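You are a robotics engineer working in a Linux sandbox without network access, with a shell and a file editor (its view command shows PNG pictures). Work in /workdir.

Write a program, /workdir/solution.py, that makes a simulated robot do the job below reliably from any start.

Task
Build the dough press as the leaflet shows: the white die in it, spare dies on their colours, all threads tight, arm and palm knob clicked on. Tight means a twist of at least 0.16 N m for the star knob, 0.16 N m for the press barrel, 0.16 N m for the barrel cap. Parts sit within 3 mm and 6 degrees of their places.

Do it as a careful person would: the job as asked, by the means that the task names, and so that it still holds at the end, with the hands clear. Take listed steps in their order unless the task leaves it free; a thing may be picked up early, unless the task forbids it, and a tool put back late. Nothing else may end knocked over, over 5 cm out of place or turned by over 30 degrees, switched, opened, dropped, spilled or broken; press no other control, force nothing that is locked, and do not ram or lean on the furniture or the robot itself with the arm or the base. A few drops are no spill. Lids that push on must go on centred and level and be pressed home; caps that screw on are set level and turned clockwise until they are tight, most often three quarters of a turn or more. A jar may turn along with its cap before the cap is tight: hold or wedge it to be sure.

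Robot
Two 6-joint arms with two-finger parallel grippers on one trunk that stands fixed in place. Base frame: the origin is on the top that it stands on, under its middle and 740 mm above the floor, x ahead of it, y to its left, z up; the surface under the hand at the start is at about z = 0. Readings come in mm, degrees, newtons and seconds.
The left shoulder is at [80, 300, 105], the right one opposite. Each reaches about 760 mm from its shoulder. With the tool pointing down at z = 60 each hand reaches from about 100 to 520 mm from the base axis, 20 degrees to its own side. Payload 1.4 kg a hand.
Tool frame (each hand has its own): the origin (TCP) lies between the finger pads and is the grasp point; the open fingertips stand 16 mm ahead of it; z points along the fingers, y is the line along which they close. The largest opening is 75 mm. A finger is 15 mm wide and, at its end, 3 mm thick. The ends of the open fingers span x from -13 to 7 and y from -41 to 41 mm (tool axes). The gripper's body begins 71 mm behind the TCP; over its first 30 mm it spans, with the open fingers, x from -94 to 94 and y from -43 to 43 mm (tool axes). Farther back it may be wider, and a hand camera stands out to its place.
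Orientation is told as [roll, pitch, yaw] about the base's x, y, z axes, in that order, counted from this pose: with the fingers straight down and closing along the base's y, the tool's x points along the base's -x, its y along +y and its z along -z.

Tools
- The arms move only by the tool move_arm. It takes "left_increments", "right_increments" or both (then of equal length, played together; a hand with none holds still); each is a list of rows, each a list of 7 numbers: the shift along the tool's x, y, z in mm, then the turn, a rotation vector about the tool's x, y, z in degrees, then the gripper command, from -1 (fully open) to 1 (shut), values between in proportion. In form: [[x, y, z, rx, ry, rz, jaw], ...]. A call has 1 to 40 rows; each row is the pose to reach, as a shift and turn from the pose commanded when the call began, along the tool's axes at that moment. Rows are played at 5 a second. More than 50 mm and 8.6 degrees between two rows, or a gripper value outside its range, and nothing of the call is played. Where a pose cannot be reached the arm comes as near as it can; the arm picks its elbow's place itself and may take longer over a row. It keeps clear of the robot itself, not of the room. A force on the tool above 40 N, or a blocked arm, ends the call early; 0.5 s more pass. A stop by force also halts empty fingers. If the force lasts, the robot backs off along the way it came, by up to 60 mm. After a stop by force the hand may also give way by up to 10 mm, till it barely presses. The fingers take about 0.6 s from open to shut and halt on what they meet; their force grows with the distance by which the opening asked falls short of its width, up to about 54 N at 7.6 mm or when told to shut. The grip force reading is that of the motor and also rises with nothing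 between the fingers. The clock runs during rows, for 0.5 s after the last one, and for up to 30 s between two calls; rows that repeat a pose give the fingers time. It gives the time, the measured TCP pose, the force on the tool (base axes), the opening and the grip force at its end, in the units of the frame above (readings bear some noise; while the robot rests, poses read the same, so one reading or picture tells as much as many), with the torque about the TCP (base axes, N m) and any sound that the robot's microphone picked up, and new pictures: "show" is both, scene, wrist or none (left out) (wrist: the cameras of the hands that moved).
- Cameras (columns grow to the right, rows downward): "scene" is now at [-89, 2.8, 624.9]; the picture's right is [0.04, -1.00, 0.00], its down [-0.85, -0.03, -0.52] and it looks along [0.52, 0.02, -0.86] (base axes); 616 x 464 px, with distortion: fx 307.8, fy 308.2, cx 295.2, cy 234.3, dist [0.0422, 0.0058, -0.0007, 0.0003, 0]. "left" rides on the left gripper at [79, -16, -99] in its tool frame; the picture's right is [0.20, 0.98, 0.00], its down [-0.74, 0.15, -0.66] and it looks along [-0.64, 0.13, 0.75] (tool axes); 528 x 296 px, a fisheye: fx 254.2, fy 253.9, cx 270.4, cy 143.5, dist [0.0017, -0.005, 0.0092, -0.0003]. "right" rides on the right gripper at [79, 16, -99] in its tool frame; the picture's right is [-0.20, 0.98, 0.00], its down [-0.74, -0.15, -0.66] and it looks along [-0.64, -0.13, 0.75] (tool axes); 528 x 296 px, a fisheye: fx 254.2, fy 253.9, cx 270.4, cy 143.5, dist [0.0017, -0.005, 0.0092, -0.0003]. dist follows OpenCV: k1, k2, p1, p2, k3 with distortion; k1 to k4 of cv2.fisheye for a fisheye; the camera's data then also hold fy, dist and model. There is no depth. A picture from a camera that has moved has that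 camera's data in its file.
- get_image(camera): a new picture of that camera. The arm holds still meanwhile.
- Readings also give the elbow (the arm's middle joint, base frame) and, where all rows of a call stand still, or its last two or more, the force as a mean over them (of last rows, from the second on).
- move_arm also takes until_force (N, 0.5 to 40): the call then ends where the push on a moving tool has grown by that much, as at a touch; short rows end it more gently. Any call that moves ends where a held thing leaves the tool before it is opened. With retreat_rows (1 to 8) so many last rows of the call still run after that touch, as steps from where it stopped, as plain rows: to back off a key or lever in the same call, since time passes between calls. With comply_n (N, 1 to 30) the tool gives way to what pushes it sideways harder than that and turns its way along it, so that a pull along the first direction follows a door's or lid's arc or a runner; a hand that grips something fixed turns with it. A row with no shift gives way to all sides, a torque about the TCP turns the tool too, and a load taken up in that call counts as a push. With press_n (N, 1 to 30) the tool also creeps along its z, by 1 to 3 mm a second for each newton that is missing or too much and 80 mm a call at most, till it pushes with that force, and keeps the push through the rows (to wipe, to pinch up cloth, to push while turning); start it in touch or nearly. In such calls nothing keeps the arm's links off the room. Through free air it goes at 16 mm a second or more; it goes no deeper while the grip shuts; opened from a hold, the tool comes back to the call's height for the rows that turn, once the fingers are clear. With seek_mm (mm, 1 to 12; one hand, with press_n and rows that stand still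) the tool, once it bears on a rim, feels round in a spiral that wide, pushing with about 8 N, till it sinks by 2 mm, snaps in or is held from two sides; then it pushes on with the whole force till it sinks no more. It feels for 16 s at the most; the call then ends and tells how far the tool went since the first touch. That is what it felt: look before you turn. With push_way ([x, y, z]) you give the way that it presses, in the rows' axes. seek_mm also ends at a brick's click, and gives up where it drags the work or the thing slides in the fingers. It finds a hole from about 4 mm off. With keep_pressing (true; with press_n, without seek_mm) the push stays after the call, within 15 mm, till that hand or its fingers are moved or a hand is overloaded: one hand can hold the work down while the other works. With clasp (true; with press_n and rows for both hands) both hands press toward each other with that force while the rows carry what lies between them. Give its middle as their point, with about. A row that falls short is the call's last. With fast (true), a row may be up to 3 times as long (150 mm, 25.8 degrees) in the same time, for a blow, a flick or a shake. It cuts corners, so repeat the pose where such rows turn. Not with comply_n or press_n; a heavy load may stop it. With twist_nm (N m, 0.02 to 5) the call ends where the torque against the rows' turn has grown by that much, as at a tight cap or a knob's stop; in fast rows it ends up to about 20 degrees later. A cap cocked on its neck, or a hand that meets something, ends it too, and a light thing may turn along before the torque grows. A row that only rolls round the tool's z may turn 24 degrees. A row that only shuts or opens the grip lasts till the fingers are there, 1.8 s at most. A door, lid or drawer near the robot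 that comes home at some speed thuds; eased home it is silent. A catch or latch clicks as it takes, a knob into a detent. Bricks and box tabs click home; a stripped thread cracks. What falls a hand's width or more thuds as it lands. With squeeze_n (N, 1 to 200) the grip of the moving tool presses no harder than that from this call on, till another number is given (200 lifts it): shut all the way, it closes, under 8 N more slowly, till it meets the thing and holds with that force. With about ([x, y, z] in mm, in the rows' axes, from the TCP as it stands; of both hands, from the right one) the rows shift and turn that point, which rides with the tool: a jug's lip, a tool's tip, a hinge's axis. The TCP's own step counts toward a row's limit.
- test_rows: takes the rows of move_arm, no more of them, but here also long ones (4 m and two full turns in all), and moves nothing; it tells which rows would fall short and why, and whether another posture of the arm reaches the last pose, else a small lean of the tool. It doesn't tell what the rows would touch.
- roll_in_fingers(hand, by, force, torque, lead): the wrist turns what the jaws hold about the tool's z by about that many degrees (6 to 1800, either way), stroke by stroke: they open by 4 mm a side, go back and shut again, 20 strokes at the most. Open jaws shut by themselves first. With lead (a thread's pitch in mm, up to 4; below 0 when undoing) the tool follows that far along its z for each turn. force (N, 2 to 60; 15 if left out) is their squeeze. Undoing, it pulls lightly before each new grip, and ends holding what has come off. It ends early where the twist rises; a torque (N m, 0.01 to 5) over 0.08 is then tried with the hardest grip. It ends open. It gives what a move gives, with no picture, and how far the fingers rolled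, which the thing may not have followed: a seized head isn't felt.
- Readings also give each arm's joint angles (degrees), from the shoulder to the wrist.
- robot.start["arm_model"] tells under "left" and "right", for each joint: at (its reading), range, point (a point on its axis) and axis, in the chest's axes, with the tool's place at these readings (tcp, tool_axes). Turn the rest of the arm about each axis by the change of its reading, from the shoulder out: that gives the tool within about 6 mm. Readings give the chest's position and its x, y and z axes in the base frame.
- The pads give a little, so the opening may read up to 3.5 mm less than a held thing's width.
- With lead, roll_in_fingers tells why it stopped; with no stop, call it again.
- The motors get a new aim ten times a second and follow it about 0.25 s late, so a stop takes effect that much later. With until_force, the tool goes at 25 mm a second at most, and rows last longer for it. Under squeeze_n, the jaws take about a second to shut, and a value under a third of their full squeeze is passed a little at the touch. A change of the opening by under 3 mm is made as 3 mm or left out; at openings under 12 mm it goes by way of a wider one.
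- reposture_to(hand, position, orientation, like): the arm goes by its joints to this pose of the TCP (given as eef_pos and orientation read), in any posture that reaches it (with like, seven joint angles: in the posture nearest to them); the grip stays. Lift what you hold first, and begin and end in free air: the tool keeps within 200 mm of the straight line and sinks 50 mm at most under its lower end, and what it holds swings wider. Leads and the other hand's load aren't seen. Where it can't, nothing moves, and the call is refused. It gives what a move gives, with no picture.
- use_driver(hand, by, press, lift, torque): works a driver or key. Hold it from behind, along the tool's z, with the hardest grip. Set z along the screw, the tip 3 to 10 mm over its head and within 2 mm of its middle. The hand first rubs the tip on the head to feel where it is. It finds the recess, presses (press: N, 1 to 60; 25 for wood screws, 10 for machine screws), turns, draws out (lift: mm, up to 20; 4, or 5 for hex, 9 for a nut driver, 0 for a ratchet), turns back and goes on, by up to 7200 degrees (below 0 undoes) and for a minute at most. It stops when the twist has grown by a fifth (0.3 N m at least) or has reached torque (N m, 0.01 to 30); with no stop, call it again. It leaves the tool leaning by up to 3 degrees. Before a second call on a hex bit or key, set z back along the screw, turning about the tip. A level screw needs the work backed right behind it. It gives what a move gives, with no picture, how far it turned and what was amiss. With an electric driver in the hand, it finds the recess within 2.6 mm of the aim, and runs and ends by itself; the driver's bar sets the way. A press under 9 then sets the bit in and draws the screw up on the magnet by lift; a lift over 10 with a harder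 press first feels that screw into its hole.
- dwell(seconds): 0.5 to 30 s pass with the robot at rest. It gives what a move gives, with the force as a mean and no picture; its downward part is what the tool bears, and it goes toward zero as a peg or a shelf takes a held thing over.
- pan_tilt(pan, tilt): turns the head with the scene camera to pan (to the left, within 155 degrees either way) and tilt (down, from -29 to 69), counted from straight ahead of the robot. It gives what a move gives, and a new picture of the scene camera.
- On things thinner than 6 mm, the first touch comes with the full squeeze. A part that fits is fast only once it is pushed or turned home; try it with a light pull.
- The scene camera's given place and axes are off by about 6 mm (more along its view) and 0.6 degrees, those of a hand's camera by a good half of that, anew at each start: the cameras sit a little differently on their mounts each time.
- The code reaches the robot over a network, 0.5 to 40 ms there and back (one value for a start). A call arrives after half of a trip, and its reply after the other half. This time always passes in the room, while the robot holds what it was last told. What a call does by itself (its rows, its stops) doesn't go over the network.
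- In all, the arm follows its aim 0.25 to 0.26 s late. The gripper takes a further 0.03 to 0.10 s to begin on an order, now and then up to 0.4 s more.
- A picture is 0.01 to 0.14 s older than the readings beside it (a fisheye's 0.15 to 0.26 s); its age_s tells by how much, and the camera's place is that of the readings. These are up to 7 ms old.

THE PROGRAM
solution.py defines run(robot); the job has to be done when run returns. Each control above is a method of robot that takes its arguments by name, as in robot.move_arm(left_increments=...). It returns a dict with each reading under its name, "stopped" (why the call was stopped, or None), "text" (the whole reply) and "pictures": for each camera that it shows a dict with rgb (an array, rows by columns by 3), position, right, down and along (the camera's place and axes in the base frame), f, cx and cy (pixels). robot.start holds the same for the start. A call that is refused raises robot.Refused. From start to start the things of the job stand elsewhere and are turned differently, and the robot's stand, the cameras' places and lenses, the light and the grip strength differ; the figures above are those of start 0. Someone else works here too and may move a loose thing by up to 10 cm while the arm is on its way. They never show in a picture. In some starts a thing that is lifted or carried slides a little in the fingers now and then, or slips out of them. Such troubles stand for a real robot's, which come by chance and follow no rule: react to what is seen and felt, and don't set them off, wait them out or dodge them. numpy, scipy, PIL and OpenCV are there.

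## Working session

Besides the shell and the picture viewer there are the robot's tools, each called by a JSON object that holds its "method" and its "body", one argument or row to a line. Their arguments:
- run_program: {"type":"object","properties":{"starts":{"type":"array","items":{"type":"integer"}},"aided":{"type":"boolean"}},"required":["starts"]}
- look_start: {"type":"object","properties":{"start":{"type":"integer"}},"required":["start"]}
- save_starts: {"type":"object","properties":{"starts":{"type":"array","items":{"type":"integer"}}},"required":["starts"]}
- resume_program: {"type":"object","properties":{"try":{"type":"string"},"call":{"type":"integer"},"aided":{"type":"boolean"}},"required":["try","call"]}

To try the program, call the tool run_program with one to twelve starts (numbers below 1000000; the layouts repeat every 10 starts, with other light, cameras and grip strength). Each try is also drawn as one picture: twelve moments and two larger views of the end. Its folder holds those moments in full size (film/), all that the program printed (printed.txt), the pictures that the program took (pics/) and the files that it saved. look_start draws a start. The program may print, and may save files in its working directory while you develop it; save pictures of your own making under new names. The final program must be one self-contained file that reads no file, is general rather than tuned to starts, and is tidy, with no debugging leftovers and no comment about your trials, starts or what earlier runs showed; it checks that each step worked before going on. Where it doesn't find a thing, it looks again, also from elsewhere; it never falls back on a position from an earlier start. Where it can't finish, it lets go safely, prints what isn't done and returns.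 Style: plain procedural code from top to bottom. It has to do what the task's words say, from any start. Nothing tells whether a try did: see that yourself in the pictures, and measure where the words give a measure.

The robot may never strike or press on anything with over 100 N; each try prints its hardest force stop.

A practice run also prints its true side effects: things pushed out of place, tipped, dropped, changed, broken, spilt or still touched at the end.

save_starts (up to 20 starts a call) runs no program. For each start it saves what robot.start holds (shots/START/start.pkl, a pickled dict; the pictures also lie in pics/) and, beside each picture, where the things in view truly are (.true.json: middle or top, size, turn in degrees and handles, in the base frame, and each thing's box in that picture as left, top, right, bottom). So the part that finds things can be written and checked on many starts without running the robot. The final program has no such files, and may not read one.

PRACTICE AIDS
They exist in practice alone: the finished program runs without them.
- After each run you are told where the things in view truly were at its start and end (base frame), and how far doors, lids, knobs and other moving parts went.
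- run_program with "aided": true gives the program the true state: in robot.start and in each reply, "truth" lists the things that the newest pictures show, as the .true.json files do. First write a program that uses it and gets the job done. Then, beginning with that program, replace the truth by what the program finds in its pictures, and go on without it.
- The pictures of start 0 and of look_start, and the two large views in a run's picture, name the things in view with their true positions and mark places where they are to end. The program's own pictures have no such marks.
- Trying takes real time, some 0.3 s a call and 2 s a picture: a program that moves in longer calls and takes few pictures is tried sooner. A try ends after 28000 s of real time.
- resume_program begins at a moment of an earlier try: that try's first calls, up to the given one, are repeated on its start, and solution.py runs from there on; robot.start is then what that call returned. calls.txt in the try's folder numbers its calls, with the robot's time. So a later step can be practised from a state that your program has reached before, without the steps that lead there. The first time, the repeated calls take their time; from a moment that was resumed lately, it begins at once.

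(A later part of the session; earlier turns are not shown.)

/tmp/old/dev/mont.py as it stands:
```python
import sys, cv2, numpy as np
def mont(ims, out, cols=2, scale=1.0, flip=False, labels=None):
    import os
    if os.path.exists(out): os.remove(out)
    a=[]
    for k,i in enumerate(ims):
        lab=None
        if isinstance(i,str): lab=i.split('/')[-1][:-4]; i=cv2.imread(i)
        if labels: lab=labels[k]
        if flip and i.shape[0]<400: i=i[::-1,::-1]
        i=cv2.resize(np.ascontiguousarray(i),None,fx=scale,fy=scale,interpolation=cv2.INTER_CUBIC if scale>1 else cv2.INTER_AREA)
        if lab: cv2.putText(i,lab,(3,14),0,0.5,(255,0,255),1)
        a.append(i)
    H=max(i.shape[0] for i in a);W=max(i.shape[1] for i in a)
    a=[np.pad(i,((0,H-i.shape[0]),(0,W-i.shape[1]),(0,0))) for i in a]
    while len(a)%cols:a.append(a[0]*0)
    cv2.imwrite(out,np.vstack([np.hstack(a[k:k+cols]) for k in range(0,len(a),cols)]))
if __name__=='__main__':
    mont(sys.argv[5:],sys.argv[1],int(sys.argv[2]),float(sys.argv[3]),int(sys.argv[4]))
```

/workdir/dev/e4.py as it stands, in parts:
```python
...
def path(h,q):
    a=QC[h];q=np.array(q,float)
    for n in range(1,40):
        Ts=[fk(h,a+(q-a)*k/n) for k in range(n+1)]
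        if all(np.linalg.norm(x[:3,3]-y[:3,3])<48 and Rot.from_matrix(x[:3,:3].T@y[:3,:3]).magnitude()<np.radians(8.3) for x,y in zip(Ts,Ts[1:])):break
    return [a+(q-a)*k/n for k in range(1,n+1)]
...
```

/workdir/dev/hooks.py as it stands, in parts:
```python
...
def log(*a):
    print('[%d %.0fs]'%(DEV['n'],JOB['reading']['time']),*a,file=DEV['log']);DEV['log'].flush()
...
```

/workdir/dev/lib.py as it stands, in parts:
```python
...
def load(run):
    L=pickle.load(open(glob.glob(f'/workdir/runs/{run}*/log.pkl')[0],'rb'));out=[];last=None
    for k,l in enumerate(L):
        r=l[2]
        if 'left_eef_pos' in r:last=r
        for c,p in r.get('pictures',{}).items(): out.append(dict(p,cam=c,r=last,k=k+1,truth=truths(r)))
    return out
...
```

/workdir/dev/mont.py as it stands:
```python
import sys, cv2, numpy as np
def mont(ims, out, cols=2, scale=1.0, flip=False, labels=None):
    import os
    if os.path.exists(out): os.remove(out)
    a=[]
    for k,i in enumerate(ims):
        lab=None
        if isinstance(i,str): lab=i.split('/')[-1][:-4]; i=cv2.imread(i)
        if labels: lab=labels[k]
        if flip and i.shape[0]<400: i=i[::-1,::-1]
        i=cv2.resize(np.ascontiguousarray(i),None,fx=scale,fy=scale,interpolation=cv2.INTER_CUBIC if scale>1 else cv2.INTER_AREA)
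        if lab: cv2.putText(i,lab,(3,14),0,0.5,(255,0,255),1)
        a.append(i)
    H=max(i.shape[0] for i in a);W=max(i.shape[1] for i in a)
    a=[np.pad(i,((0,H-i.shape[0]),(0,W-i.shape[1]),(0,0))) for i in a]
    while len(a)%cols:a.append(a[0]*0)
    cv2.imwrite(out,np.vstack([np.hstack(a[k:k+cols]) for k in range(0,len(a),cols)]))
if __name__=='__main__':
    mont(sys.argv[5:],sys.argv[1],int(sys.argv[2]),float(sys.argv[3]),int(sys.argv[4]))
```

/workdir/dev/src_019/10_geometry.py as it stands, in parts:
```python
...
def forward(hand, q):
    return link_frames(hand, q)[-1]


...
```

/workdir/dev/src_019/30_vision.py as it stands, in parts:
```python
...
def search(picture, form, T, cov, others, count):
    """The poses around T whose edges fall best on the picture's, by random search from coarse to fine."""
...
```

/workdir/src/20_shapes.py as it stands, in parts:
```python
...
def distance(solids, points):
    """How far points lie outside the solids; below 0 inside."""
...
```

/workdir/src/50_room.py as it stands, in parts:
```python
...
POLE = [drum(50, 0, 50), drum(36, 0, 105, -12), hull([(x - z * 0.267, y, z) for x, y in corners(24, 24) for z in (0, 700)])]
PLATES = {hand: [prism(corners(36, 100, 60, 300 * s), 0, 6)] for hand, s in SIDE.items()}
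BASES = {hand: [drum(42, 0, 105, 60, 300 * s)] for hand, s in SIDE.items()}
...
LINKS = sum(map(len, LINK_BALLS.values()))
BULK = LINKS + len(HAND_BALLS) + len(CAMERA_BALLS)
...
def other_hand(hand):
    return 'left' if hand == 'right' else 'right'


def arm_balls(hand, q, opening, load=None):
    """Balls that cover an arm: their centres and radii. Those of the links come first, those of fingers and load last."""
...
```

View /tmp/c.png

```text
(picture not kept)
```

```bash
cd /workdir; cat src/30_vision.py
```

```text
# ---------------------------------------------------------------- matching shapes with pictures
# Here a pose T is that of a shape in the camera's frame, and its uncertainty that of a twist in the shape's own frame.

def project(picture, points):
    k = picture['dist']
    if picture['model'] == 'fisheye':
        r = np.maximum(np.hypot(points[..., 0], points[..., 1]), 1e-9)
        a = np.arctan2(r, points[..., 2])
        scale = a * (1 + a ** 2 * (k[0] + a ** 2 * (k[1] + a ** 2 * (k[2] + a ** 2 * k[3])))) / r
        x, y = points[..., 0] * scale, points[..., 1] * scale
    else:
        depth = np.maximum(points[..., 2], 1e-3)
        x, y = points[..., 0] / depth, points[..., 1] / depth
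        r = np.minimum(x * x + y * y, 9.0)
        scale = 1 + r * (k[0] + r * (k[1] + r * k[4]))
        x, y = x * scale + 2 * k[2] * x * y + k[3] * (r + 2 * x * x), y * scale + 2 * k[3] * x * y + k[2] * (r + 2 * y * y)
    return np.stack([picture['f'] * x + picture['cx'], picture['fy'] * y + picture['cy']], -1)


def in_frame(picture, pixels):
    height, width = picture['rgb'].shape[:2]
    inside = ((pixels > 4) & (pixels < (width - 5, height - 5))).all(-1)
    if picture['model'] == 'fisheye':
        inside &= norm(pixels - (picture['cx'], picture['cy']), axis=-1) < 1.03 * picture['f']
    return inside


def edge_points(form, T):
    """The shape's edge points, those on roundings moved to the outline as the camera sees it."""
    points, ways, radius = form['edges'][:, :3], form['edges'][:, 3:6], form['edges'][:, 6:7]
    sight = inv(T)[:3, 3] - points
    sight -= ways * (sight * ways).sum(1, keepdims=True)
    c = np.clip(radius / (norm(sight, axis=1, keepdims=True) + 1e-9), -1, 1)
    return points + radius * (unit(sight) * c + np.cross(ways, unit(sight)) * np.sqrt(1 - c * c))


def unhidden(points, others):
    """Which points (in the camera's frame) none of the other shapes hides."""
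    free = np.ones(len(points), bool)
    for form, T, grown in others:
        middle = apply(T, form['middle'][None])[0]
        near = np.flatnonzero(free & (norm(np.cross(unit(points), middle), axis=1) < form['size'] + grown))
        if len(near):
            free[near] = ~blocked(form['solids'], apply(inv(T), points[near]), inv(T)[:3, 3], grown)
    return free


def shaded(eye, points, centres, radii):
    """Which points the balls hide from the eye."""
    way, off = (points - eye)[..., None, :], centres - eye[..., None, :]
    along = np.clip((off * way).sum(-1) / (way * way).sum(-1), 0, 1)
    return (norm(along[..., None] * way - off, axis=-1) < radii).any(-1)


def visible(picture, form, T, others):
    points = apply(T, edge_points(form, T))
    index = np.flatnonzero(in_frame(picture, project(picture, points)) & (points[:, 2] > 10))
    index = index[~shaded(np.zeros(3), points[index], *picture['arms'])]
    return index[unhidden(points[index], [(form, T, -0.15)] * form['hides itself'] + others)]


def edge_normals(picture, form, T, index):
    points = edge_points(form, T)[index]
    pixels = project(picture, apply(T, points))
    way = unit(project(picture, apply(T, points + 0.2 * form['edges'][index, 3:6])) - pixels)
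    return points, pixels, np.c_[-way[:, 1], way[:, 0]]


def prepare(picture):
    """Adds to a picture its brightness and colour channels and the strength of its edges in eight directions."""
    smooth = cv2.GaussianBlur(picture['rgb'].astype(np.float32), (0, 0), 0.6)
    channels = smooth @ np.array([[0.33, 0.34, 0.33], [1, -1, 0], [0.5, 0.5, -1]], np.float32).T
    level = cv2.GaussianBlur(channels[..., 0], (0, 0), 2.5) + 25
    gx, gy = (cv2.Sobel(channels, -1, k, 1 - k, scale=1 / 8) / level[..., None] for k in (1, 0))
    even, odd = (gx * gx - gy * gy).sum(-1), 2 * (gx * gy).sum(-1)
    power = np.hypot(even, odd) + 1e-9
    ridges = [power / (power + FAINT ** 2) * (0.5 + 0.5 * (even * np.cos(a) + odd * np.sin(a)) / power) ** 4
              for a in np.arange(8, dtype=np.float32) * np.pi / 4]
    return {**picture, 'smooth': smooth, 'channels': channels, 'level': level, 'ridges': {0: np.array(ridges)}}


def ridge_maps(picture, width):
    if width not in picture['ridges']:
        disc = cv2.getStructuringElement(cv2.MORPH_ELLIPSE, (int(width) | 1,) * 2)
        maps = np.array([cv2.GaussianBlur(cv2.dilate(m, disc), (0, 0), 0.7 * width) for m in picture['ridges'][0]])
        picture['ridges'][width] = maps - 0.6 * maps.mean(0)
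    return picture['ridges'][width]


def search(picture, form, T, cov, others, count):
    """The poses around T whose edges fall best on the picture's, by random search from coarse to fine."""
    index = visible(picture, form, T, others)
    if len(index) < 12:
        return []
    index = index[::max(1, len(index) // 90)]
    points, pixels, normals = edge_normals(picture, form, T, index)
    facing = np.round(angle(normals[:, 1], normals[:, 0]) / 22.5).astype(int) % 8
    weights = form['edges'][index, 7] / form['edges'][index, 7].sum()
    root = np.linalg.cholesky(cov + 1e-8 * np.eye(6))
    random = np.random.default_rng(0)

    def seen_at(draws):
        return project(picture, apply(T @ twist(draws @ root.T), points))

    def merit(draws, width):
        at = np.clip(np.round(seen_at(draws)), 0, np.array(picture['level'].shape[::-1]) - 1).astype(int)
        return ridge_maps(picture, width)[facing, at[..., 1], at[..., 0]] @ weights - 0.002 * (draws ** 2).sum(1)

    draws = random.normal(size=(count, 6))
    wander = np.sqrt(((seen_at(draws[:40]) - pixels) ** 2).sum(-1).mean()) + 1e-6
    widths = [w for w in (6, 4, 2.5, 1.5, 1) if w <= max(1.5, wander / 2.5)]
    draws = draws[np.argsort(-merit(draws, widths[0]))[:12]]
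    for width in widths:
        for _ in range(3):
            steps = random.normal(size=(len(draws), 20, 6)) * random.uniform(0.3, 1.3, (len(draws), 20, 1))
            steps[:, 0] = 0
            tries = draws[:, None] + steps * min(0.7, 1.3 * width / wander)
            merits = merit(tries.reshape(-1, 6), width).reshape(len(draws), -1)
            draws = tries[np.arange(len(draws)), merits.argmax(1)]
        draws = draws[np.argsort(-merits.max(1))[:max(3, len(draws) * 2 // 3)]]
    return list(T @ twist(draws[:2] @ root.T))


FAINT = 0.04
ACROSS = np.arange(-6, 6.01, 0.5)


def nearest_edges(picture, pixels, normals, reach):
    """For each pixel, how far along its normal the picture has an edge, and how clear that is."""
    profiles = 0
    for k in (-1, 0, 1):
        at = (pixels + k * normals[:, ::-1] * (1, -1))[:, None] + normals[:, None] * ACROSS[:, None]
        profiles += cv2.remap(picture['channels'], at.astype(np.float32), None, cv2.INTER_CUBIC, borderMode=cv2.BORDER_REPLICATE)
    level = cv2.remap(picture['level'], pixels[:, None].astype(np.float32), None, cv2.INTER_LINEAR, borderMode=cv2.BORDER_REPLICATE)
    slope = norm(profiles[:, 2:] - profiles[:, :-2], axis=-1) / (3 * level)
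    before, here, after = slope[:, :-2], slope[:, 1:-1], slope[:, 2:]
    peak = (here >= before) & (here > after)
    offset = ACROSS[2:-2] + 0.25 * peak * (before - after) / np.minimum(before - 2 * here + after, -1e-6)
    clear = peak * here ** 2 / (here ** 2 + FAINT ** 2)
    best = np.arange(len(pixels)), (clear * np.sqrt(here) * np.exp(-0.5 * (offset / reach) ** 2)).argmax(1)
    return offset[best], clear[best]


def refine(picture, form, T, expected, cov, others):
    """Draws the shape's edges on to the picture's; gives the pose, how well it matches and what it tells."""
    prior = inv(cov + 1e-8 * np.eye(6))
    for k, reach in enumerate((2.5, 2.0, 1.5, 1.2, 1.0, 0.8, 0.8)):
        if k in (0, 3):
            index = visible(picture, form, T, others)
            if len(index) < 12:
                return None
        points, pixels, normals = edge_normals(picture, form, T, index)
        offset, clear = nearest_edges(picture, pixels, normals, reach)
        slopes = np.stack([((project(picture, apply(T, points + 0.01 * e)) - pixels) * normals).sum(1) * 100 for e in np.eye(3)], 1)
        slopes = np.c_[slopes, np.radians(np.cross(points, slopes))]
        weights = form['edges'][index, 7]
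        trusted = slopes.T * (weights * clear / (1 + (offset / (0.7 * reach)) ** 2) ** 2 / 0.5)
        information, pull = trusted @ slopes, trusted @ offset
        away = untwist(inv(expected) @ T)
        step = np.linalg.solve(information + prior, pull - prior @ away)
        T = T @ twist(step)
    hits = clear * np.exp(-0.5 * (offset / 0.8) ** 2)
    return {'pose': T, 'information': information, 'pull': pull - information @ step, 'match': hits @ weights / weights.sum(),
            'amount': weights.sum(), 'strain': away @ prior @ away, 'pixels': pixels, 'hits': hits}


def fit(picture, form, T, cov, others, count=800):
    fits = [refine(picture, form, start, T, cov, others) for start in search(picture, form, T, cov, others, count) + [T]]
    return max(filter(None, fits), key=lambda f: f['match'] * f['amount'] ** 0.3 * (1 - 0.004 * f['strain']), default=None)
```

```bash
cd /workdir/runs/022_start223; n=$(grep -n ">> fit_part plunger" log.txt | head -1 | cut -d: -f1); sed -n "$n,\$p" log.txt | cut -c1-260 | head -30; cd ../022_start221; grep -B7 -A1 "TROUBLE" log.txt | cut -c1-420; cd ../022_start220;  grep -B3 "TROUBLE.*out of reach" log.txt | cut -c1-420
```

```text
[490 922s] >> fit_part plunger
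[490 922s] SNAP plunger
[490 922s] >> plan plunger
[490 922s] << plan plunger ('left', 40, 9.8, None)
[490 922s] >> grasp plunger left .
[491 928s]    move r 12 {'fast': True} [ 343.3 -299.6  533.3] e [ -0. -36.  94.  14.  91.   1.] F [-1.7, -2.3, -4.5] [-0.07, -0.07, 0.02] op 72.4 
[492 930s]    move l 10 {'fast': True} [ 215.9 -131.6  126.7] e [69. 14. 94. 32. 84. -1.] F [-2.6, 7.9, -2.6] [0.13, 0.05, 0.1] op 75.1 
[493 930s] spot plunger left  True m 0.74 n 108 s 2.7 d [ 0.4 -2.4 -1.7 -2.   0.  -0. ] err [ 1.7  2.5 -2. ] tilt 2/0
[494 932s]    move l 5 {'fast': False} [ 215.1 -139.6  112.3] e [69. 15. 96. 27. 84. -1.] F [-0.4, 1.4, 2.9] [0.12, -0.1, 0.01] op 55.1 
[495 933s]    move l 6 {'fast': False} [ 220.3 -154.5   96.7] e [69. 19. 95. 24. 83. -1.] F [-2.4, 8.6, -1.6] [0.09, -0.05, -0.02] op 55.1 
[496 935s]    move l 4 {'fast': False} [ 223.1 -158.8   97.8] e [69. 20. 94. 23. 84. -0.] F [-2.4, 7.4, -0.5] [0.1, 0.04, -0.15] op 55.1 
[497 936s]    move l 1 {'fast': False, 'squeeze_n': 200} [ 222.2 -159.7   97.9] e [70. 20. 94. 23. 84. -0.] F [-1.3, 6.8, -0.4] [0.07, 0.01, -0.12] op 8.8 
[497 936s] << grasp plunger left . True
[498 937s]    move l 5 {'fast': False} [ 223.3 -162.4  121.9] e [69. 20. 89. 28. 84. -0.] F [0.5, 1.1, -5.5] [-0.11, -0.08, -0.01] op 8.8 
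[498 937s] >> line_up plunger left
[499 941s]    move l 13 {'fast': True} [306.3 -74.6 251.4] e [56.  9. 75. 48. 86. -3.] F [0.1, -0.6, -0.6] [0.0, -0.02, 0.01] op 0.0 stopped in row 6 (left hand): the held thing left the tool; the commanded pose is now the measured one
[499 941s] TROUBLE ('plunger',) the plunger slipped out of the fingers
[499 941s] >> withdraw left
[500 941s]    repo l 0  [303.7 -76.9 251.1] e [56.  9. 75. 48. 86. -3.] F [0.1, -0.3, -0.1] [0.06, 0.02, -0.05] op 0.0 
[501 942s]    move l 1 {'fast': False} [303.3 -77.5 250.8] e [56.  9. 75. 48. 85. -3.] F [-3.2, 4.7, -4.4] [-0.05, 0.03, -0.03] op 0.0 
[502 943s]    move l 1 {'fast': False, 'squeeze_n': 200} [303.8 -76.9 251. ] e [56.  9. 75. 48. 86. -3.] F [-2.0, 3.8, -4.3] [-0.02, 0.06, 0.02] op 18.0 
[503 945s]    move l 8 {'fast': False} [291.  -52.6 278.7] e [56.  6. 73. 54. 85. -3.] F [0.1, -1.2, -4.7] [-0.06, -0.06, 0.05] op 18.0 
[504 948s]    move l 10 {'fast': True} [338.6 301.1 524.4] e [ -0. -36.  94.  16.  88.   3.] F [-0.1, -1.1, 4.5] [0.15, 0.08, -0.06] op 18.0 
[504 948s] << withdraw left 
[504 948s] >> withdraw right
[504 948s] << withdraw right 
[504 948s] >> withdraw left
[504 948s] << withdraw left 
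[504 948s] >> withdraw right
[504 948s] << withdraw right 
[502 956s] >> grasp barrel cap right .
[503 963s]    move l 9 {'fast': True} [344.2 298.6 508.8] e [  1. -36.  96.  17.  92.   3.] F [-0.3, -2.1, -4.1] [0.05, 0.14, -0.04] op 74.9 
[504 968s]    move r 17 {'fast': True} [ 134.8 -421.2   58.1] e [ -76.  -26.  140.   72.   59. -107.] F [2.2, -3.7, 2.6] [-0.03, -0.09, -0.04] op 74.9 
[505 968s] spot barrel cap right True m 0.84 n 107 s 0.3 d [-0.4  0.9 -0.9  0.5 -0.   0.1] err [-2.6 -1.9 -0.7] tilt 0/0
[506 969s]    move r 4 {'fast': False} [ 138.6 -413.7   44.4] e [ -74.  -25.  143.   69.   59. -106.] F [-1.1, 0.6, 2.4] [0.01, 0.12, 0.04] op 74.9 
[507 971s]    move r 7 {'fast': False} [ 150.6 -409.3   25.8] e [ -69.  -25.  147.   62.   58. -100.] F [-2.2, -3.4, 2.6] [-0.03, 0.13, 0.08] op 74.9 
[508 972s]    move r 4 {'fast': False} [ 150.7 -408.1   22.8] e [-68. -25. 148.  61.  58. -99.] F [-2.0, 0.4, 2.9] [-0.01, 0.12, 0.04] op 74.9 right hand out of reach, approached as far as the arm can: row 2 (row 2: the arm would meet the robot's body; short by 5.0 mm and 1.0 degrees)
[508 972s] TROUBLE ('barrel cap',) the right arm stopped: a pose was out of reach
[508 972s] >> withdraw left
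--
[515 984s] << plan barrel cap ('right', 30, 60, None)
[515 984s] >> grasp barrel cap right .
[516 991s]    move r 16 {'fast': True} [ 133.9 -421.    56.2] e [ -76.  -24.  140.   72.   60. -108.] F [2.0, 0.8, 2.9] [-0.07, 0.11, -0.02] op 74.9 
[517 991s] spot barrel cap right True m 0.84 n 107 s 0.0 d [-0.   0.2  0.1 -0.  -0.1  0.1] err [-2.5 -1.8 -0.6] tilt 0/0
[518 993s]    move r 4 {'fast': False} [ 140.2 -415.    46.2] e [ -74.  -25.  143.   69.   59. -106.] F [-1.3, -4.4, 2.3] [0.01, 0.11, 0.06] op 74.9 
[519 995s]    move r 7 {'fast': False} [ 149.4 -406.5   24.9] e [ -69.  -25.  147.   62.   58. -100.] F [-2.9, -0.1, 3.4] [-0.02, 0.1, 0.09] op 74.9 
[520 995s]    move r 4 {'fast': False} [ 149.2 -407.4   24.9] e [ -69.  -25.  147.   62.   58. -100.] F [-2.2, -1.2, 2.6] [-0.01, 0.09, 0.04] op 74.9 right hand out of reach, approached as far as the arm can: row 1 (row 1: the arm would meet the robot's body; short by 3.0 mm and 0.0 degrees)
[520 995s] TROUBLE ('barrel cap',) the right arm stopped: a pose was out of reach
[520 995s] >> withdraw left
--
[658 1235s] << plan palm knob ('right', 40, 40, None)
[658 1235s] >> grasp palm knob right .
[659 1241s]    move l 10 {'fast': True} [341.7 298.6 516.5] e [ -1. -36.  95.  17.  89.   5.] F [-1.1, -1.3, -4.3] [-0.05, 0.11, -0.06] op 74.9 
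[660 1244s]    move r 11 {'fast': True} [ 96.9 -92.9  63.3] e [ 67. -38. 149.  34.  64. -30.] F [1.1, -0.1, 0.9] [0.01, 0.06, 0.05] op 74.9 
[661 1244s] spot palm knob right True m 0.66 n 91 s 1.0 d [-2.6  1.6  0.9 -0.   0.3  0. ] err [-2.1 -0.8  0.6] tilt 0/0
[662 1246s]    move r 5 {'fast': False} [ 94.6 -83.5  52.3] e [ 69. -34. 150.  30.  65. -28.] F [2.3, -2.1, 3.6] [-0.07, 0.05, 0.04] op 59.7 
[663 1247s]    move r 7 {'fast': False} [ 92.  -76.7  40.4] e [ 71. -31. 152.  25.  66. -27.] F [1.7, -0.6, 3.1] [-0.08, 0.08, 0.09] op 59.7 right hand out of reach, approached as far as the arm can: row 3 (row 3: the arm would meet the robot's body; short by 5.0 mm and 0.0 degrees)
[663 1247s] TROUBLE ('palm knob',) the right arm stopped: a pose was out of reach
[663 1247s] >> withdraw left
[230 419s]    move l 15 {'fast': True} [269.3 289.1  89. ] e [ -5.  -9. 121.  75.  97. 104.] F [0.7, -0.8, 2.1] [-0.05, -0.07, -0.06] op 75.0 
[231 419s] spot cleaning pin left  True m 0.65 n 45 s 5.6 d [-7.6 -3.6 -0.8 11.   8.1 -0.1] err [ -9.7 -16.5  12.8] tilt 31/90
[232 421s]    move l 9 {'fast': True} [274.  275.2  89.4] e [  5.   0. 113.  84. 104. 117.] F [-2.5, 1.3, -2.4] [-0.09, -0.04, -0.04] op 75.0 left hand out of reach, approached as far as the arm can: row 6 (row 6: joint 6 at its end (1 is at the shoulder); short by 13.0 mm and 1.0 degrees)
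[232 421s] TROUBLE ('cleaning pin',) the left arm stopped: a pose was out of reach
```

```bash
cd /workdir/runs; grep -l "left the tool" */log.txt; grep -B5 "left the tool" 021_start210/log.txt | cut -c1-230; grep -h "truth\|press arm" 021_start210/log.txt | grep -E "SCAN|spot press arm" | head -12 | cut -c1-200; echo; cd 022_start224; grep -B32 "TROUBLE" log.txt | grep -v "spot stand\|spot press" | cut -c1-200
```

```text
019_start202/log.txt
021_start210/log.txt
022_start223/log.txt
[176 281s]    move l 3 {'fast': False} [322.9 -92.9  24.9] e [ 52.  26. 100.  18.  70. -26.] F [-3.6, 6.5, 0.9] [0.05, 0.1, -0.09] op 74.9 
[177 282s]    move l 1 {'fast': False, 'squeeze_n': 200} [324.6 -95.5  26.5] e [ 52.  27.  99.  18.  70. -26.] F [-3.3, 4.7, 0.5] [0.0, 0.06, -0.04] op 31.5 
[177 282s] << grasp press arm left . True
[178 284s]    move l 5 {'fast': False} [325.4 -95.7  48.9] e [ 51.  26.  95.  24.  70. -26.] F [-0.1, 1.7, -5.9] [-0.05, -0.06, -0.11] op 31.5 
[178 284s] >> line_up press arm left
[179 287s]    move l 13 {'fast': False} [386.4   5.5 134.2] e [ 36.  11.  98.  33.  65. -38.] F [0.4, 0.2, 1.0] [0.01, 0.01, 0.03] op 0.0 stopped in row 5 (left hand): the held thing left the tool; the commanded pose is now the me
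[5 10s] SCAN scene camera {'red die': [-4.0, 1.0], 'yellow die': [-3.0, -1.0], 'green die': [-5.0, -3.0], 'blue die': [-8.0, -3.0], 'cleaning pin': [-2.0, -1.0], 'drip cup': [-3.0, -2.0], 'press arm':
[173 277s] spot press arm left  True m 0.74 n 390 s 0.9 d [-1.4 -0.7 -1.1  0.8 -0.8 -0.7] err [-6.4 -2.  -0.2] tilt 0/0
[185 296s] SCAN scene camera {'press arm': [-4.0, -3.0]}
[188 306s] spot press arm left  True m 0.81 n 406 s 0.3 d [-1.  -0.   0.4  0.7 -0.  -0.3] err [-4.3 -1.8  0.2] tilt 0/0
[196 322s] spot press arm left  True m 0.68 n 261 s 0.1 d [ 0.1 -0.  -0.5  0.1 -0.1 -0.1] err [-3.  -2.1 -0.7] tilt 0/0
[197 322s] spot press arm right True m 0.71 n 301 s 1.6 d [-0.6  0.2 -0.7 -0.3 -0.3  0.1] err [-3.  -1.8 -0.8] tilt 0/0
[199 324s] spot press arm left  True m 0.67 n 261 s 0.1 d [ 0.   0.   0.1  0.1  0.1 -0. ] err [-2.7 -0.9 -0.5] tilt 0/0
[200 324s] spot press arm right True m 0.71 n 329 s 0.3 d [ 0.1  0.  -0.2 -0.1 -0.1  0.1] err [-2.6 -0.9 -0.6] tilt 0/0
[203 328s] spot press arm left  True m 0.68 n 261 s 0.3 d [ 0.   0.   0.   0.2  0.1 -0. ] err [-2.8 -1.6 -0.6] tilt 0/0
[204 328s] spot press arm right True m 0.69 n 338 s 1.0 d [-0.2 -0.1 -0.2 -0.2 -0.   0.1] err [-2.9 -1.5 -0.6] tilt 0/0
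[206 330s] spot press arm left  True m 0.67 n 261 s 0.1 d [ 0.   0.   0.   0.1 -0.1 -0.1] err [-3.2 -1.6 -0.4] tilt 0/0
[207 330s] spot press arm right True m 0.71 n 341 s 0.8 d [-0.4 -0.   0.1 -0.2 -0.  -0. ] err [-3.2 -1.3 -0.2] tilt 0/0

[382 702s] spot white die right False m 0.46 n 35 s 0.8 d [ 0.  0. -0.  0. -0. -0.] err [-1.   8.  -0.7] tilt 0/1
[382 702s]   == STUDY white die [-0.8 -0.4  0.6] tilt [0.2 0.2] sd [0.35, 0.24, 0.37] white die c=[319.0, 61.0, 117.0] yaw 103.0 tilt 1 (call 382)
[382 702s] << feel_in white die left 80.0 4.9 1.5 
[383 704s]    move l 3 {'fast': False} [316.   70.3 134.9] e [42. 17. 81. 71. 87.  2.] F [5.0, -3.5, 5.4] [0.04, 0.04, 0.06] op 43.9 
[383 704s]       want [ 0.  -0.  -1.5] got [-1.1 -0.1  0.5] tilt [-0.  -0.1] f 0 lead [ 0.2 -0.3  1.1 -1.3 -0.6 -0.5]
[383 704s] >> let_go white die left press arm .
[384 704s]    move l 1 {'fast': False, 'squeeze_n': 200} [316.5  70.5 134. ] e [42. 17. 82. 71. 87.  2.] F [3.4, -1.8, 2.6] [0.12, 0.01, 0.06] op 65.9 
[385 706s]    move l 7 {'fast': False} [315.4  75.5 156.2] e [42. 17. 77. 76. 87.  1.] F [-2.4, 2.3, -4.6] [-0.01, -0.09, 0.05] op 65.9 
[385 706s] << let_go white die left press arm . 
[385 706s] >> check_seat white die left
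[386 706s] spot white die left  True m 0.85 n 55 s 0.5 d [-1.1 -0.2  0.7 -0.4 -0.1  0. ] err [-1.7  8.4  0.9] tilt 1/0
[387 706s] spot white die right True m 0.54 n 49 s 2.9 d [-0.9 -1.  -6.2  2.5 -2.9 -0. ] err [-3.2  7.4 -5.3] tilt 3/0
[387 706s]   == STUDY white die [-0.2 -2.1 -5. ] tilt [ 1.6 -3.4] sd [2.33, 3.16, 0.69] white die c=[319.0, 61.0, 116.0] yaw 103.0 tilt 0 (call 387)
[387 706s] >> watch left . . right camera
[388 711s]    move l 11 {'fast': True} [229.9 140.2 139.6] e [ 67. -51. 148.  28. 116. -24.] F [1.8, -1.0, 3.9] [0.04, 0.13, -0.04] op 74.9 
[388 711s] << watch left . . right camera True
[389 711s] spot white die left  True m 0.64 n 50 s 1.0 d [ 1.3  2.   0.4 -0.6 -2.1  0. ] err [-1.6  9.2 -4.8] tilt 5/0
[390 711s] spot white die right True m 0.50 n 50 s 0.2 d [-0.5 -0.9 -0.5 -0.   1.  -0. ] err [-2.1  8.4 -5.4] tilt 4/0
[391 711s] spot white die scene True m 0.93 n 52 s 9.0 d [ 2.9  1.7 -0.3  0.2 -0.1 -0. ] err [ 1.   9.4 -5.5] tilt 4/0
[391 711s]   == STUDY white die [-2.4  2.  -5.2] tilt [ 0.9 -4.5] sd [0.77, 0.81, 0.43] white die c=[319.0, 61.0, 116.0] yaw 103.0 tilt 0 (call 391)
[391 711s] TROUBLE ('white die',) the white die is not in its place
```

```bash
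cd /workdir/dev; cat > s4.py <<'EOF'
from lib import *
def parts(hand,q,op):
    c,r=arm_balls(hand,np.array(q,float),op);o=other_hand(hand)
    d={'pole foot':distance(POLE[:1],c)-r,'pole neck':distance(POLE[1:2],c)-r,'pole':distance(POLE[2:],c)-r,'plate':distance(PLATES[hand],c)-r}
    own=norm(c[:,None]-c[None,:6],axis=-1)-r[:6]-r[:,None];own[:LINKS]=99
    d['own']=own.min(1);b=distance(BASES[hand],c)-r;b[:LINKS]=99;d['base']=b;d['plate'][:2]=99
    print(hand,q,{k:(round(v.min()),int(v.argmin())) for k,v in d.items()},'own link',own.min(0).round())
print(LINKS,BULK)
parts('right',[-68,-25,148,61,58,-99],75);parts('right',[-69,-25,147,62,58,-100],75);parts('right',[71,-31,152,25,66,-27],60)
# all postures reached without complaint
import re
rows=[]
for f in glob.glob('../runs/02[12]_*/log.txt')+glob.glob('../runs/019_*/log.txt'):
    for l in open(f):
        m=re.search(r'move ([lr]) .*e \[([^\]]*)\].* op ([\d.]+)',l)
        if m and 'out of reach' not in l: rows.append(('left' if m[1]=='l' else 'right',np.array(m[2].split(),float),float(m[3]),f[8:20]))
out=[]
for h,q,op,f in rows:
    c,r=arm_balls(h,q,op)
    own=(norm(c[LINKS:,None]-c[None,:4],axis=-1)-r[:4]-r[LINKS:,None]).min()
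    out.append(((distance(POLE,c)-r).min(),own,(distance(BASES[h],c[LINKS:])-r[LINKS:]).min(),(distance(PLATES[h],c[LINKS:])-r[LINKS:]).min()))
out=np.array(out)
for k,n in enumerate(('pole','own','base','plate')):
    print(n,[(round(out[i,k]),rows[i][3][-3:]) for i in np.argsort(out[:,k])[:25:2]])
EOF
OMP_NUM_THREADS=1 python3 s4.py; grep -E "<< plan (barrel cap|palm)" ../runs/022_start221/log.txt; cd ../runs/022_start224;  grep -A60 "TROUBLE" log.txt | grep -E ">>|<<|STUDY|SCAN" | cut -c1-170 | head -30
```

```text
16 31
right [-68, -25, 148, 61, 58, -99] {'pole foot': (165, 3), 'pole neck': (161, 4), 'pole': (149, 5), 'plate': (31, 35), 'own': (21, 40), 'base': (33, 40)} own link [21. 62. 95. 99. 99. 99.]
right [-69, -25, 147, 62, 58, -100] {'pole foot': (165, 3), 'pole neck': (160, 4), 'pole': (149, 5), 'plate': (30, 35), 'own': (21, 40), 'base': (35, 40)} own link [21. 61. 95. 99. 99. 99.]
right [71, -31, 152, 25, 66, -27] {'pole foot': (33, 39), 'pole neck': (33, 43), 'pole': (38, 43), 'plate': (39, 28), 'own': (37, 28), 'base': (50, 28)} own link [37. 85. 99. 99. 99. 99.]
pole [(13, '221'), (17, '221'), (18, '221'), (20, '202'), (22, '221'), (23, '221'), (28, '221'), (29, '223'), (29, '210'), (29, '224'), (29, '224'), (30, '224'), (30, '221')]
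own [(13, '221'), (15, '221'), (16, '221'), (18, '220'), (18, '210'), (20, '210'), (20, '221'), (20, '220'), (21, '221'), (21, '221'), (21, '221'), (22, '221'), (23, '221')]
base [(19, '220'), (20, '220'), (21, '220'), (25, '221'), (26, '221'), (32, '221'), (33, '221'), (33, '221'), (33, '223'), (34, '221'), (34, '223'), (35, '221'), (35, '221')]
plate [(17, '221'), (24, '221'), (29, '221'), (30, '221'), (30, '221'), (30, '221'), (30, '221'), (30, '223'), (34, '221'), (39, '211'), (39, '221'), (43, '211'), (43, '201')]
[502 956s] << plan barrel cap ('right', 30, 60, None)
[515 984s] << plan barrel cap ('right', 30, 60, None)
[527 1007s] << plan barrel cap ('right', 0, 60, '(334.0 -260.0 8.0 | 0.0 0.0 yaw 0.0)')
[540 1032s] << plan barrel cap ('right', 40, 60, None)
[658 1235s] << plan palm knob ('right', 40, 40, None)
[670 1259s] << plan palm knob ('right', 40, 40, None)
[391 711s] >> withdraw left
[394 717s] << withdraw left 
[394 717s] >> withdraw right
[397 721s] << withdraw right 
[397 721s] >> withdraw left
[397 721s] << withdraw left 
[397 721s] >> withdraw right
[397 721s] << withdraw right 
[397 721s] >> survey
[399 726s] << survey 
[399 726s] >> fit_part white die
[399 726s] >> plan white die
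[399 726s] << plan white die ('left', 10, 46, None)
[399 726s] >> grasp white die left .
[405 735s] << grasp white die left . True
[406 737s] >> line_up white die left
[407 741s] >> watch right . . left camera
[408 746s] << watch right . . left camera True
[410 746s]   == STUDY white die [-1.1  0.6 23.4] tilt [0.5 1.3] sd [0.31, 0.32, 0.3] white die c=[320.0, 61.0, 139.0] yaw 44.0 tilt 2 (call 410)
[410 746s] << line_up white die left 20.0
[410 746s] >> feel_in white die left 20.0 4.9 1.5
[413 749s]   == STUDY white die [-3.6 -3.1  4.6] tilt [1.1 1.4] sd [0.26, 0.28, 0.27] white die c=[316.0, 64.0, 121.0] yaw 42.0 tilt 2 (call 413)
```

```bash
cd /workdir/dev; cat x6.py; ls ../runs/020*; sed -n 1,30p ../runs/020*/log.txt | cut -c1-330
```

```text
import re
def gap2(hand,q,op=30):
    a,ra=arm_balls(hand,q,op);b,rb=arm_balls(other_hand(hand),JOB[other_hand(hand)]['motors'],75)
    return (norm(a[...,:,None,:]-b,axis=-1)-ra[:,None]-rb)
@guarded
def run(robot):
    JOB.update(robot=robot, reading=robot.start)
    start_belief()
    picture = take_in('scene', robot.start['pictures']['scene'])
    for names in (FIXTURES[:1], FIXTURES): scan(picture, names)
    survey()
    rng=np.random.default_rng(0);out=[]
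    JOB['left']['opening']=30.
    for qr,ql in ((PARKED,(60,10,80,30,90,0)),((45,-30,120,26,90,0),(10,-10,95,35,90,0)),((20,0,85,50,70,40),(25,-10,95,35,90,0))):
        park('left');travel('right',np.array(qr,float));travel('left',np.array(ql,float))
        T0=forward('left',JOB['left']['command']);n=0
        for _ in range(30000):
            q=np.array([rng.uniform(20,110),rng.uniform(-30,60),rng.uniform(40,145),rng.uniform(-10,80),rng.uniform(45,135),rng.uniform(-100,100)])
            g=gap2('left',q).min()
            if not -25<g<-5: continue
            P=T0@twist(np.linspace(0,1,200)[1:,None]*untwist(inv(T0)@forward('left',q)))
            Q=inverse('left',P)
            if slack('left',Q).min()<3 or P[:,2,3].min()<30: continue
            G=gap2('left',Q);gs=G.min((1,2));k0=np.argmax(gs<75)
            idx=np.unique(np.linspace(max(k0,1),198,38).astype(int))
            rows=np.c_[untwist(inv(T0)@P[idx]),np.full(len(idx),.2)]
            try: r=robot.test_rows(left_increments=rows.tolist())
            except robot.Refused as e: log('refused',str(e)[:200]);continue
            t=r['text'];out.append((qr,JOB['right']['motors'],Q[idx],t));n+=1
            if n<3: log(t)
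            if n>=45: break
    pickle.dump(out,open('out.pkl','wb'))
calls.txt
film
film.png
log.txt
out.pkl
pics
printed.txt
solution.py
steers.pkl
v000.jpg
v000.pkl
v005.jpg
v005.pkl
v006.jpg
v006.pkl
[0 0s] SCAN scene camera {'stand': array([238.6,  94.4,  64.3])}
[0 0s] SCAN scene camera {'leaflet': array([499. , 124.8, 132.6]), 'left board': array([255.4, 372.3,   8. ]), 'right board': array([ 249.7, -195.3,    8. ])}
[0 0s] >> survey
[1 3s]    repo l 0  [397.7 293.2 115.8] e [ 1. 25. 76. 79. 89.  1.] F [0.4, 0.1, -0.3] [-0.01, 0.0, -0.01] op 74.9 
[2 5s]    move l 10 {'fast': True} [349.2 303.2 513. ] e [ -0. -36.  94.  17.  90.   0.] F [0.3, -0.7, 4.1] [-0.06, 0.13, -0.09] op 74.9 
[3 6s]    repo r 0  [ 397.2 -294.3  123.2] e [ 1. 25. 74. 82. 89.  1.] F [0.2, -0.1, 0.7] [-0.01, -0.02, -0.04] op 74.9 
[4 8s]    move r 10 {'fast': True} [ 347.6 -303.8  512.8] e [ -1. -36.  95.  16.  90.   0.] F [0.3, -0.7, 4.4] [0.03, 0.13, 0.02] op 74.9 
[5 10s]    pan_ r 0 {'pan': 25.0, 'tilt': 58.0} [ 348.1 -302.6  512.8] e [ -1. -36.  95.  16.  90.  -0.] F [-0.6, -2.3, 5.6] [0.06, 0.13, 0.05] op 74.9 
[5 10s] spot stand scene True m 0.87 n 865 s 3.5 d [ 0.4  0.9 -0.8 -0.1 -0.   0. ] 
[5 10s] SCAN scene camera {'red die': array([359.6, 163.1,   5.8]), 'yellow die': array([258.4, 374.3,  13.8]), 'green die': array([328.7, 484.7,  13.7]), 'blue die': array([370.2, 304.7,  14. ]), 'cleaning pin': array([181.7, 292.9,  39.2]), 'drip cup': array([179.7, 434.3,  25.4]), 'press arm': array([ 330.2, -154.8,   17.9]),
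[6 18s]    pan_ r 0 {'pan': 2.8028503917620036, 'tilt': 57.0} [ 348.7 -302.8  511.7] e [ -1. -36.  95.  16.  90.  -0.] F [0.0, -2.1, 4.3] [0.06, 0.15, 0.04] op 74.9 
[6 18s] spot stand scene True m 0.87 n 863 s 1.9 d [-0.1  0.2 -0.3 -0.  -0.  -0. ] 
[6 18s] << survey 
[7 20s]    move r 3 {'fast': False} [ 357.8 -299.7  511.3] e [  0. -35.  95.  14.  90.  -0.] F [-1.3, -3.1, -5.4] [0.05, 0.11, 0.08] op 74.9 
[8 23s]    move l 14 {'fast': True} [ 306.1 -132.6  262.8] e [60. 10. 80. 29. 90.  0.] F [-3.5, 7.1, -6.1] [-0.07, -0.1, 0.0] op 29.4 
[8 23s] left hand would fall short: row 21, 22, 23, 24, 25, 26, 27, 28, 29, 30, 31, 32, 33, 34, 35, 36, 37, 38 (row 21: the arm would meet the other arm; short by 5.0 mm and 1.0 degrees; no clear posture reaches the last pose from here)
[8 23s] left hand would fall short: row 31, 32, 33, 34, 35, 36, 37, 38 (row 31: the arm would meet the other arm; short by 3.0 mm and 1.0 degrees; no clear posture reaches the last pose from here)
[9 30s]    move l 12 {'fast': True} [346.5 301.3 516.6] e [ -0. -36.  95.  15.  89.   0.] F [0.1, -1.9, 3.6] [0.06, 0.12, 0.08] op 29.4 
[10 32s]    move r 11 {'fast': True} [290.9 -64.3 251.9] e [ 45. -30. 119.  26.  90.   0.] F [1.8, -0.8, 3.2] [0.05, -0.12, -0.01] op 74.9 
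[11 34s]    move l 9 {'fast': True} [455.9 231.  287. ] e [ 10. -10.  94.  35.  90.   0.] F [-4.2, 2.4, -6.0] [-0.09, -0.1, -0.02] op 29.4 
[11 34s] every row is in reach
[11 34s] left hand would fall short: row 38 (row 38: the arm would meet the other arm; short by 7.0 mm and 2.0 degrees; no clear posture reaches the last pose from here; it does with the tool turned by [-13.0, 0.0, -7.0] degrees about the base axes)
[12 38s]    move l 7 {'fast': True} [347.1 299.2 516.3] e [  1. -36.  94.  16.  90.  -0.] F [-0.1, -1.3, 4.6] [-0.02, 0.12, -0.07] op 29.4 
[13 40s]    move r 7 {'fast': True} [400.9 -87.9 269.2] e [20. -0. 85. 49. 70. 40.] F [-6.2, -0.3, -5.4] [-0.04, -0.16, -0.04] op 74.9 
[14 43s]    move l 9 {'fast': True} [422.4 132.1 287.6] e [ 24. -11.  95.  34.  90.  -0.] F [1.2, -0.6, 3.2] [0.06, -0.14, 0.02] op 29.4 
[14 43s] every row is in reach
[14 43s] left hand would fall short: row 38 (row 38: the arm would meet the other arm; short by 12.0 mm and 1.0 degrees; no clear posture reaches the last pose from here; it does with the tool turned by [-5.0, -11.0, 9.0] degrees about the base axes)
[14 43s] real 115 s, sim 43 s, cpu 15 s
```

```bash
cd /workdir/dev; python3 - <<'EOF'
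import pickle,glob
for run,name,lo,hi in (('021_start210','press arm',170,190),('022_start223','plunger',490,520),('022_start220','cleaning pin',165,215)):
    last=None
    for f in sorted(glob.glob(f'../runs/{run}/v*.pkl')):
        n=int(f[-7:-4])
        if lo<=n<=hi:
            t=pickle.load(open(f,'rb'))[3].get(name)
            k={a:b for a,b in t.items() if a not in('box','n')}
            if k!=last: print(run,n,k)
            last=k
EOF
python3 - <<'EOF'
import pickle,numpy as np,sys
sys.path.insert(0,'/workdir/dev')
from lib import *
for run,n in (('021_start210',179),('022_start223',499)):
    for s in pickle.load(open(f'../runs/{run}/steers.pkl','rb')):
        if s['n']==n-1: print(forward(s['hand'],s['way'])[:,:3,3].round())
EOF
grep -E "^ *(49[7-9]|500) " ../runs/022_start223/calls.txt | cut -c1-900
```

```text
021_start210 170 {'name': 'press arm', 'centre': [333.0, -152.0, 18.0], 'size': [139.0, 66.0, 20.0], 'yaw': -86.0, 'tilt': 0, 'foot_top_z': [8.0, 28.0]}
021_start210 185 {'name': 'press arm', 'centre': [357.0, -132.0, 18.0], 'size': [139.0, 66.0, 20.0], 'yaw': -91.0, 'tilt': 0, 'foot_top_z': [8.0, 28.0]}
022_start223 490 {'name': 'press plunger', 'centre': [222.0, -165.0, 66.0], 'size': [46.0, 46.0, 115.0], 'yaw': -56.0, 'tilt': 0, 'foot_top_z': [8.0, 123.0]}
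022_start223 505 {'name': 'press plunger', 'centre': [177.0, -220.0, 19.0], 'size': [46.0, 46.0, 115.0], 'yaw': 82.0, 'tilt': 104, 'foot_top_z': [-23.0, 61.0]}
022_start220 170 {'name': 'cleaning pin', 'centre': [365.0, 300.0, 520.0], 'size': [13.0, 13.0, 61.0], 'yaw': 85.0, 'tilt': 93, 'foot_top_z': [509.0, 530.0]}
022_start220 171 {'name': 'cleaning pin', 'centre': [365.0, 300.0, 519.0], 'size': [13.0, 13.0, 61.0], 'yaw': 85.0, 'tilt': 93, 'foot_top_z': [509.0, 530.0]}
022_start220 172 {'name': 'cleaning pin', 'centre': [366.0, 300.0, 519.0], 'size': [13.0, 13.0, 61.0], 'yaw': 85.0, 'tilt': 93, 'foot_top_z': [508.0, 529.0]}
022_start220 174 {'name': 'cleaning pin', 'centre': [280.0, 306.0, 67.0], 'size': [13.0, 13.0, 61.0], 'yaw': 150.0, 'tilt': 1, 'foot_top_z': [36.0, 98.0]}
022_start220 180 {'name': 'cleaning pin', 'centre': [263.0, 302.0, 15.0], 'size': [13.0, 13.0, 61.0], 'yaw': 103.0, 'tilt': 90, 'foot_top_z': [5.0, 24.0]}
[[324. -95.  29.]
 [324. -95.  37.]
 [324. -95.  46.]
 [324. -95.  52.]
 [324. -95.  55.]]
[[ 223. -158.   99.]
 [ 223. -158.  107.]
 [ 223. -158.  115.]
 [ 223. -158.  122.]
 [ 223. -158.  125.]]
497 935.8 s move_arm
498 937.3 s move_arm
499 940.7 s move_arm
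500 941.4 s reposture_to
```

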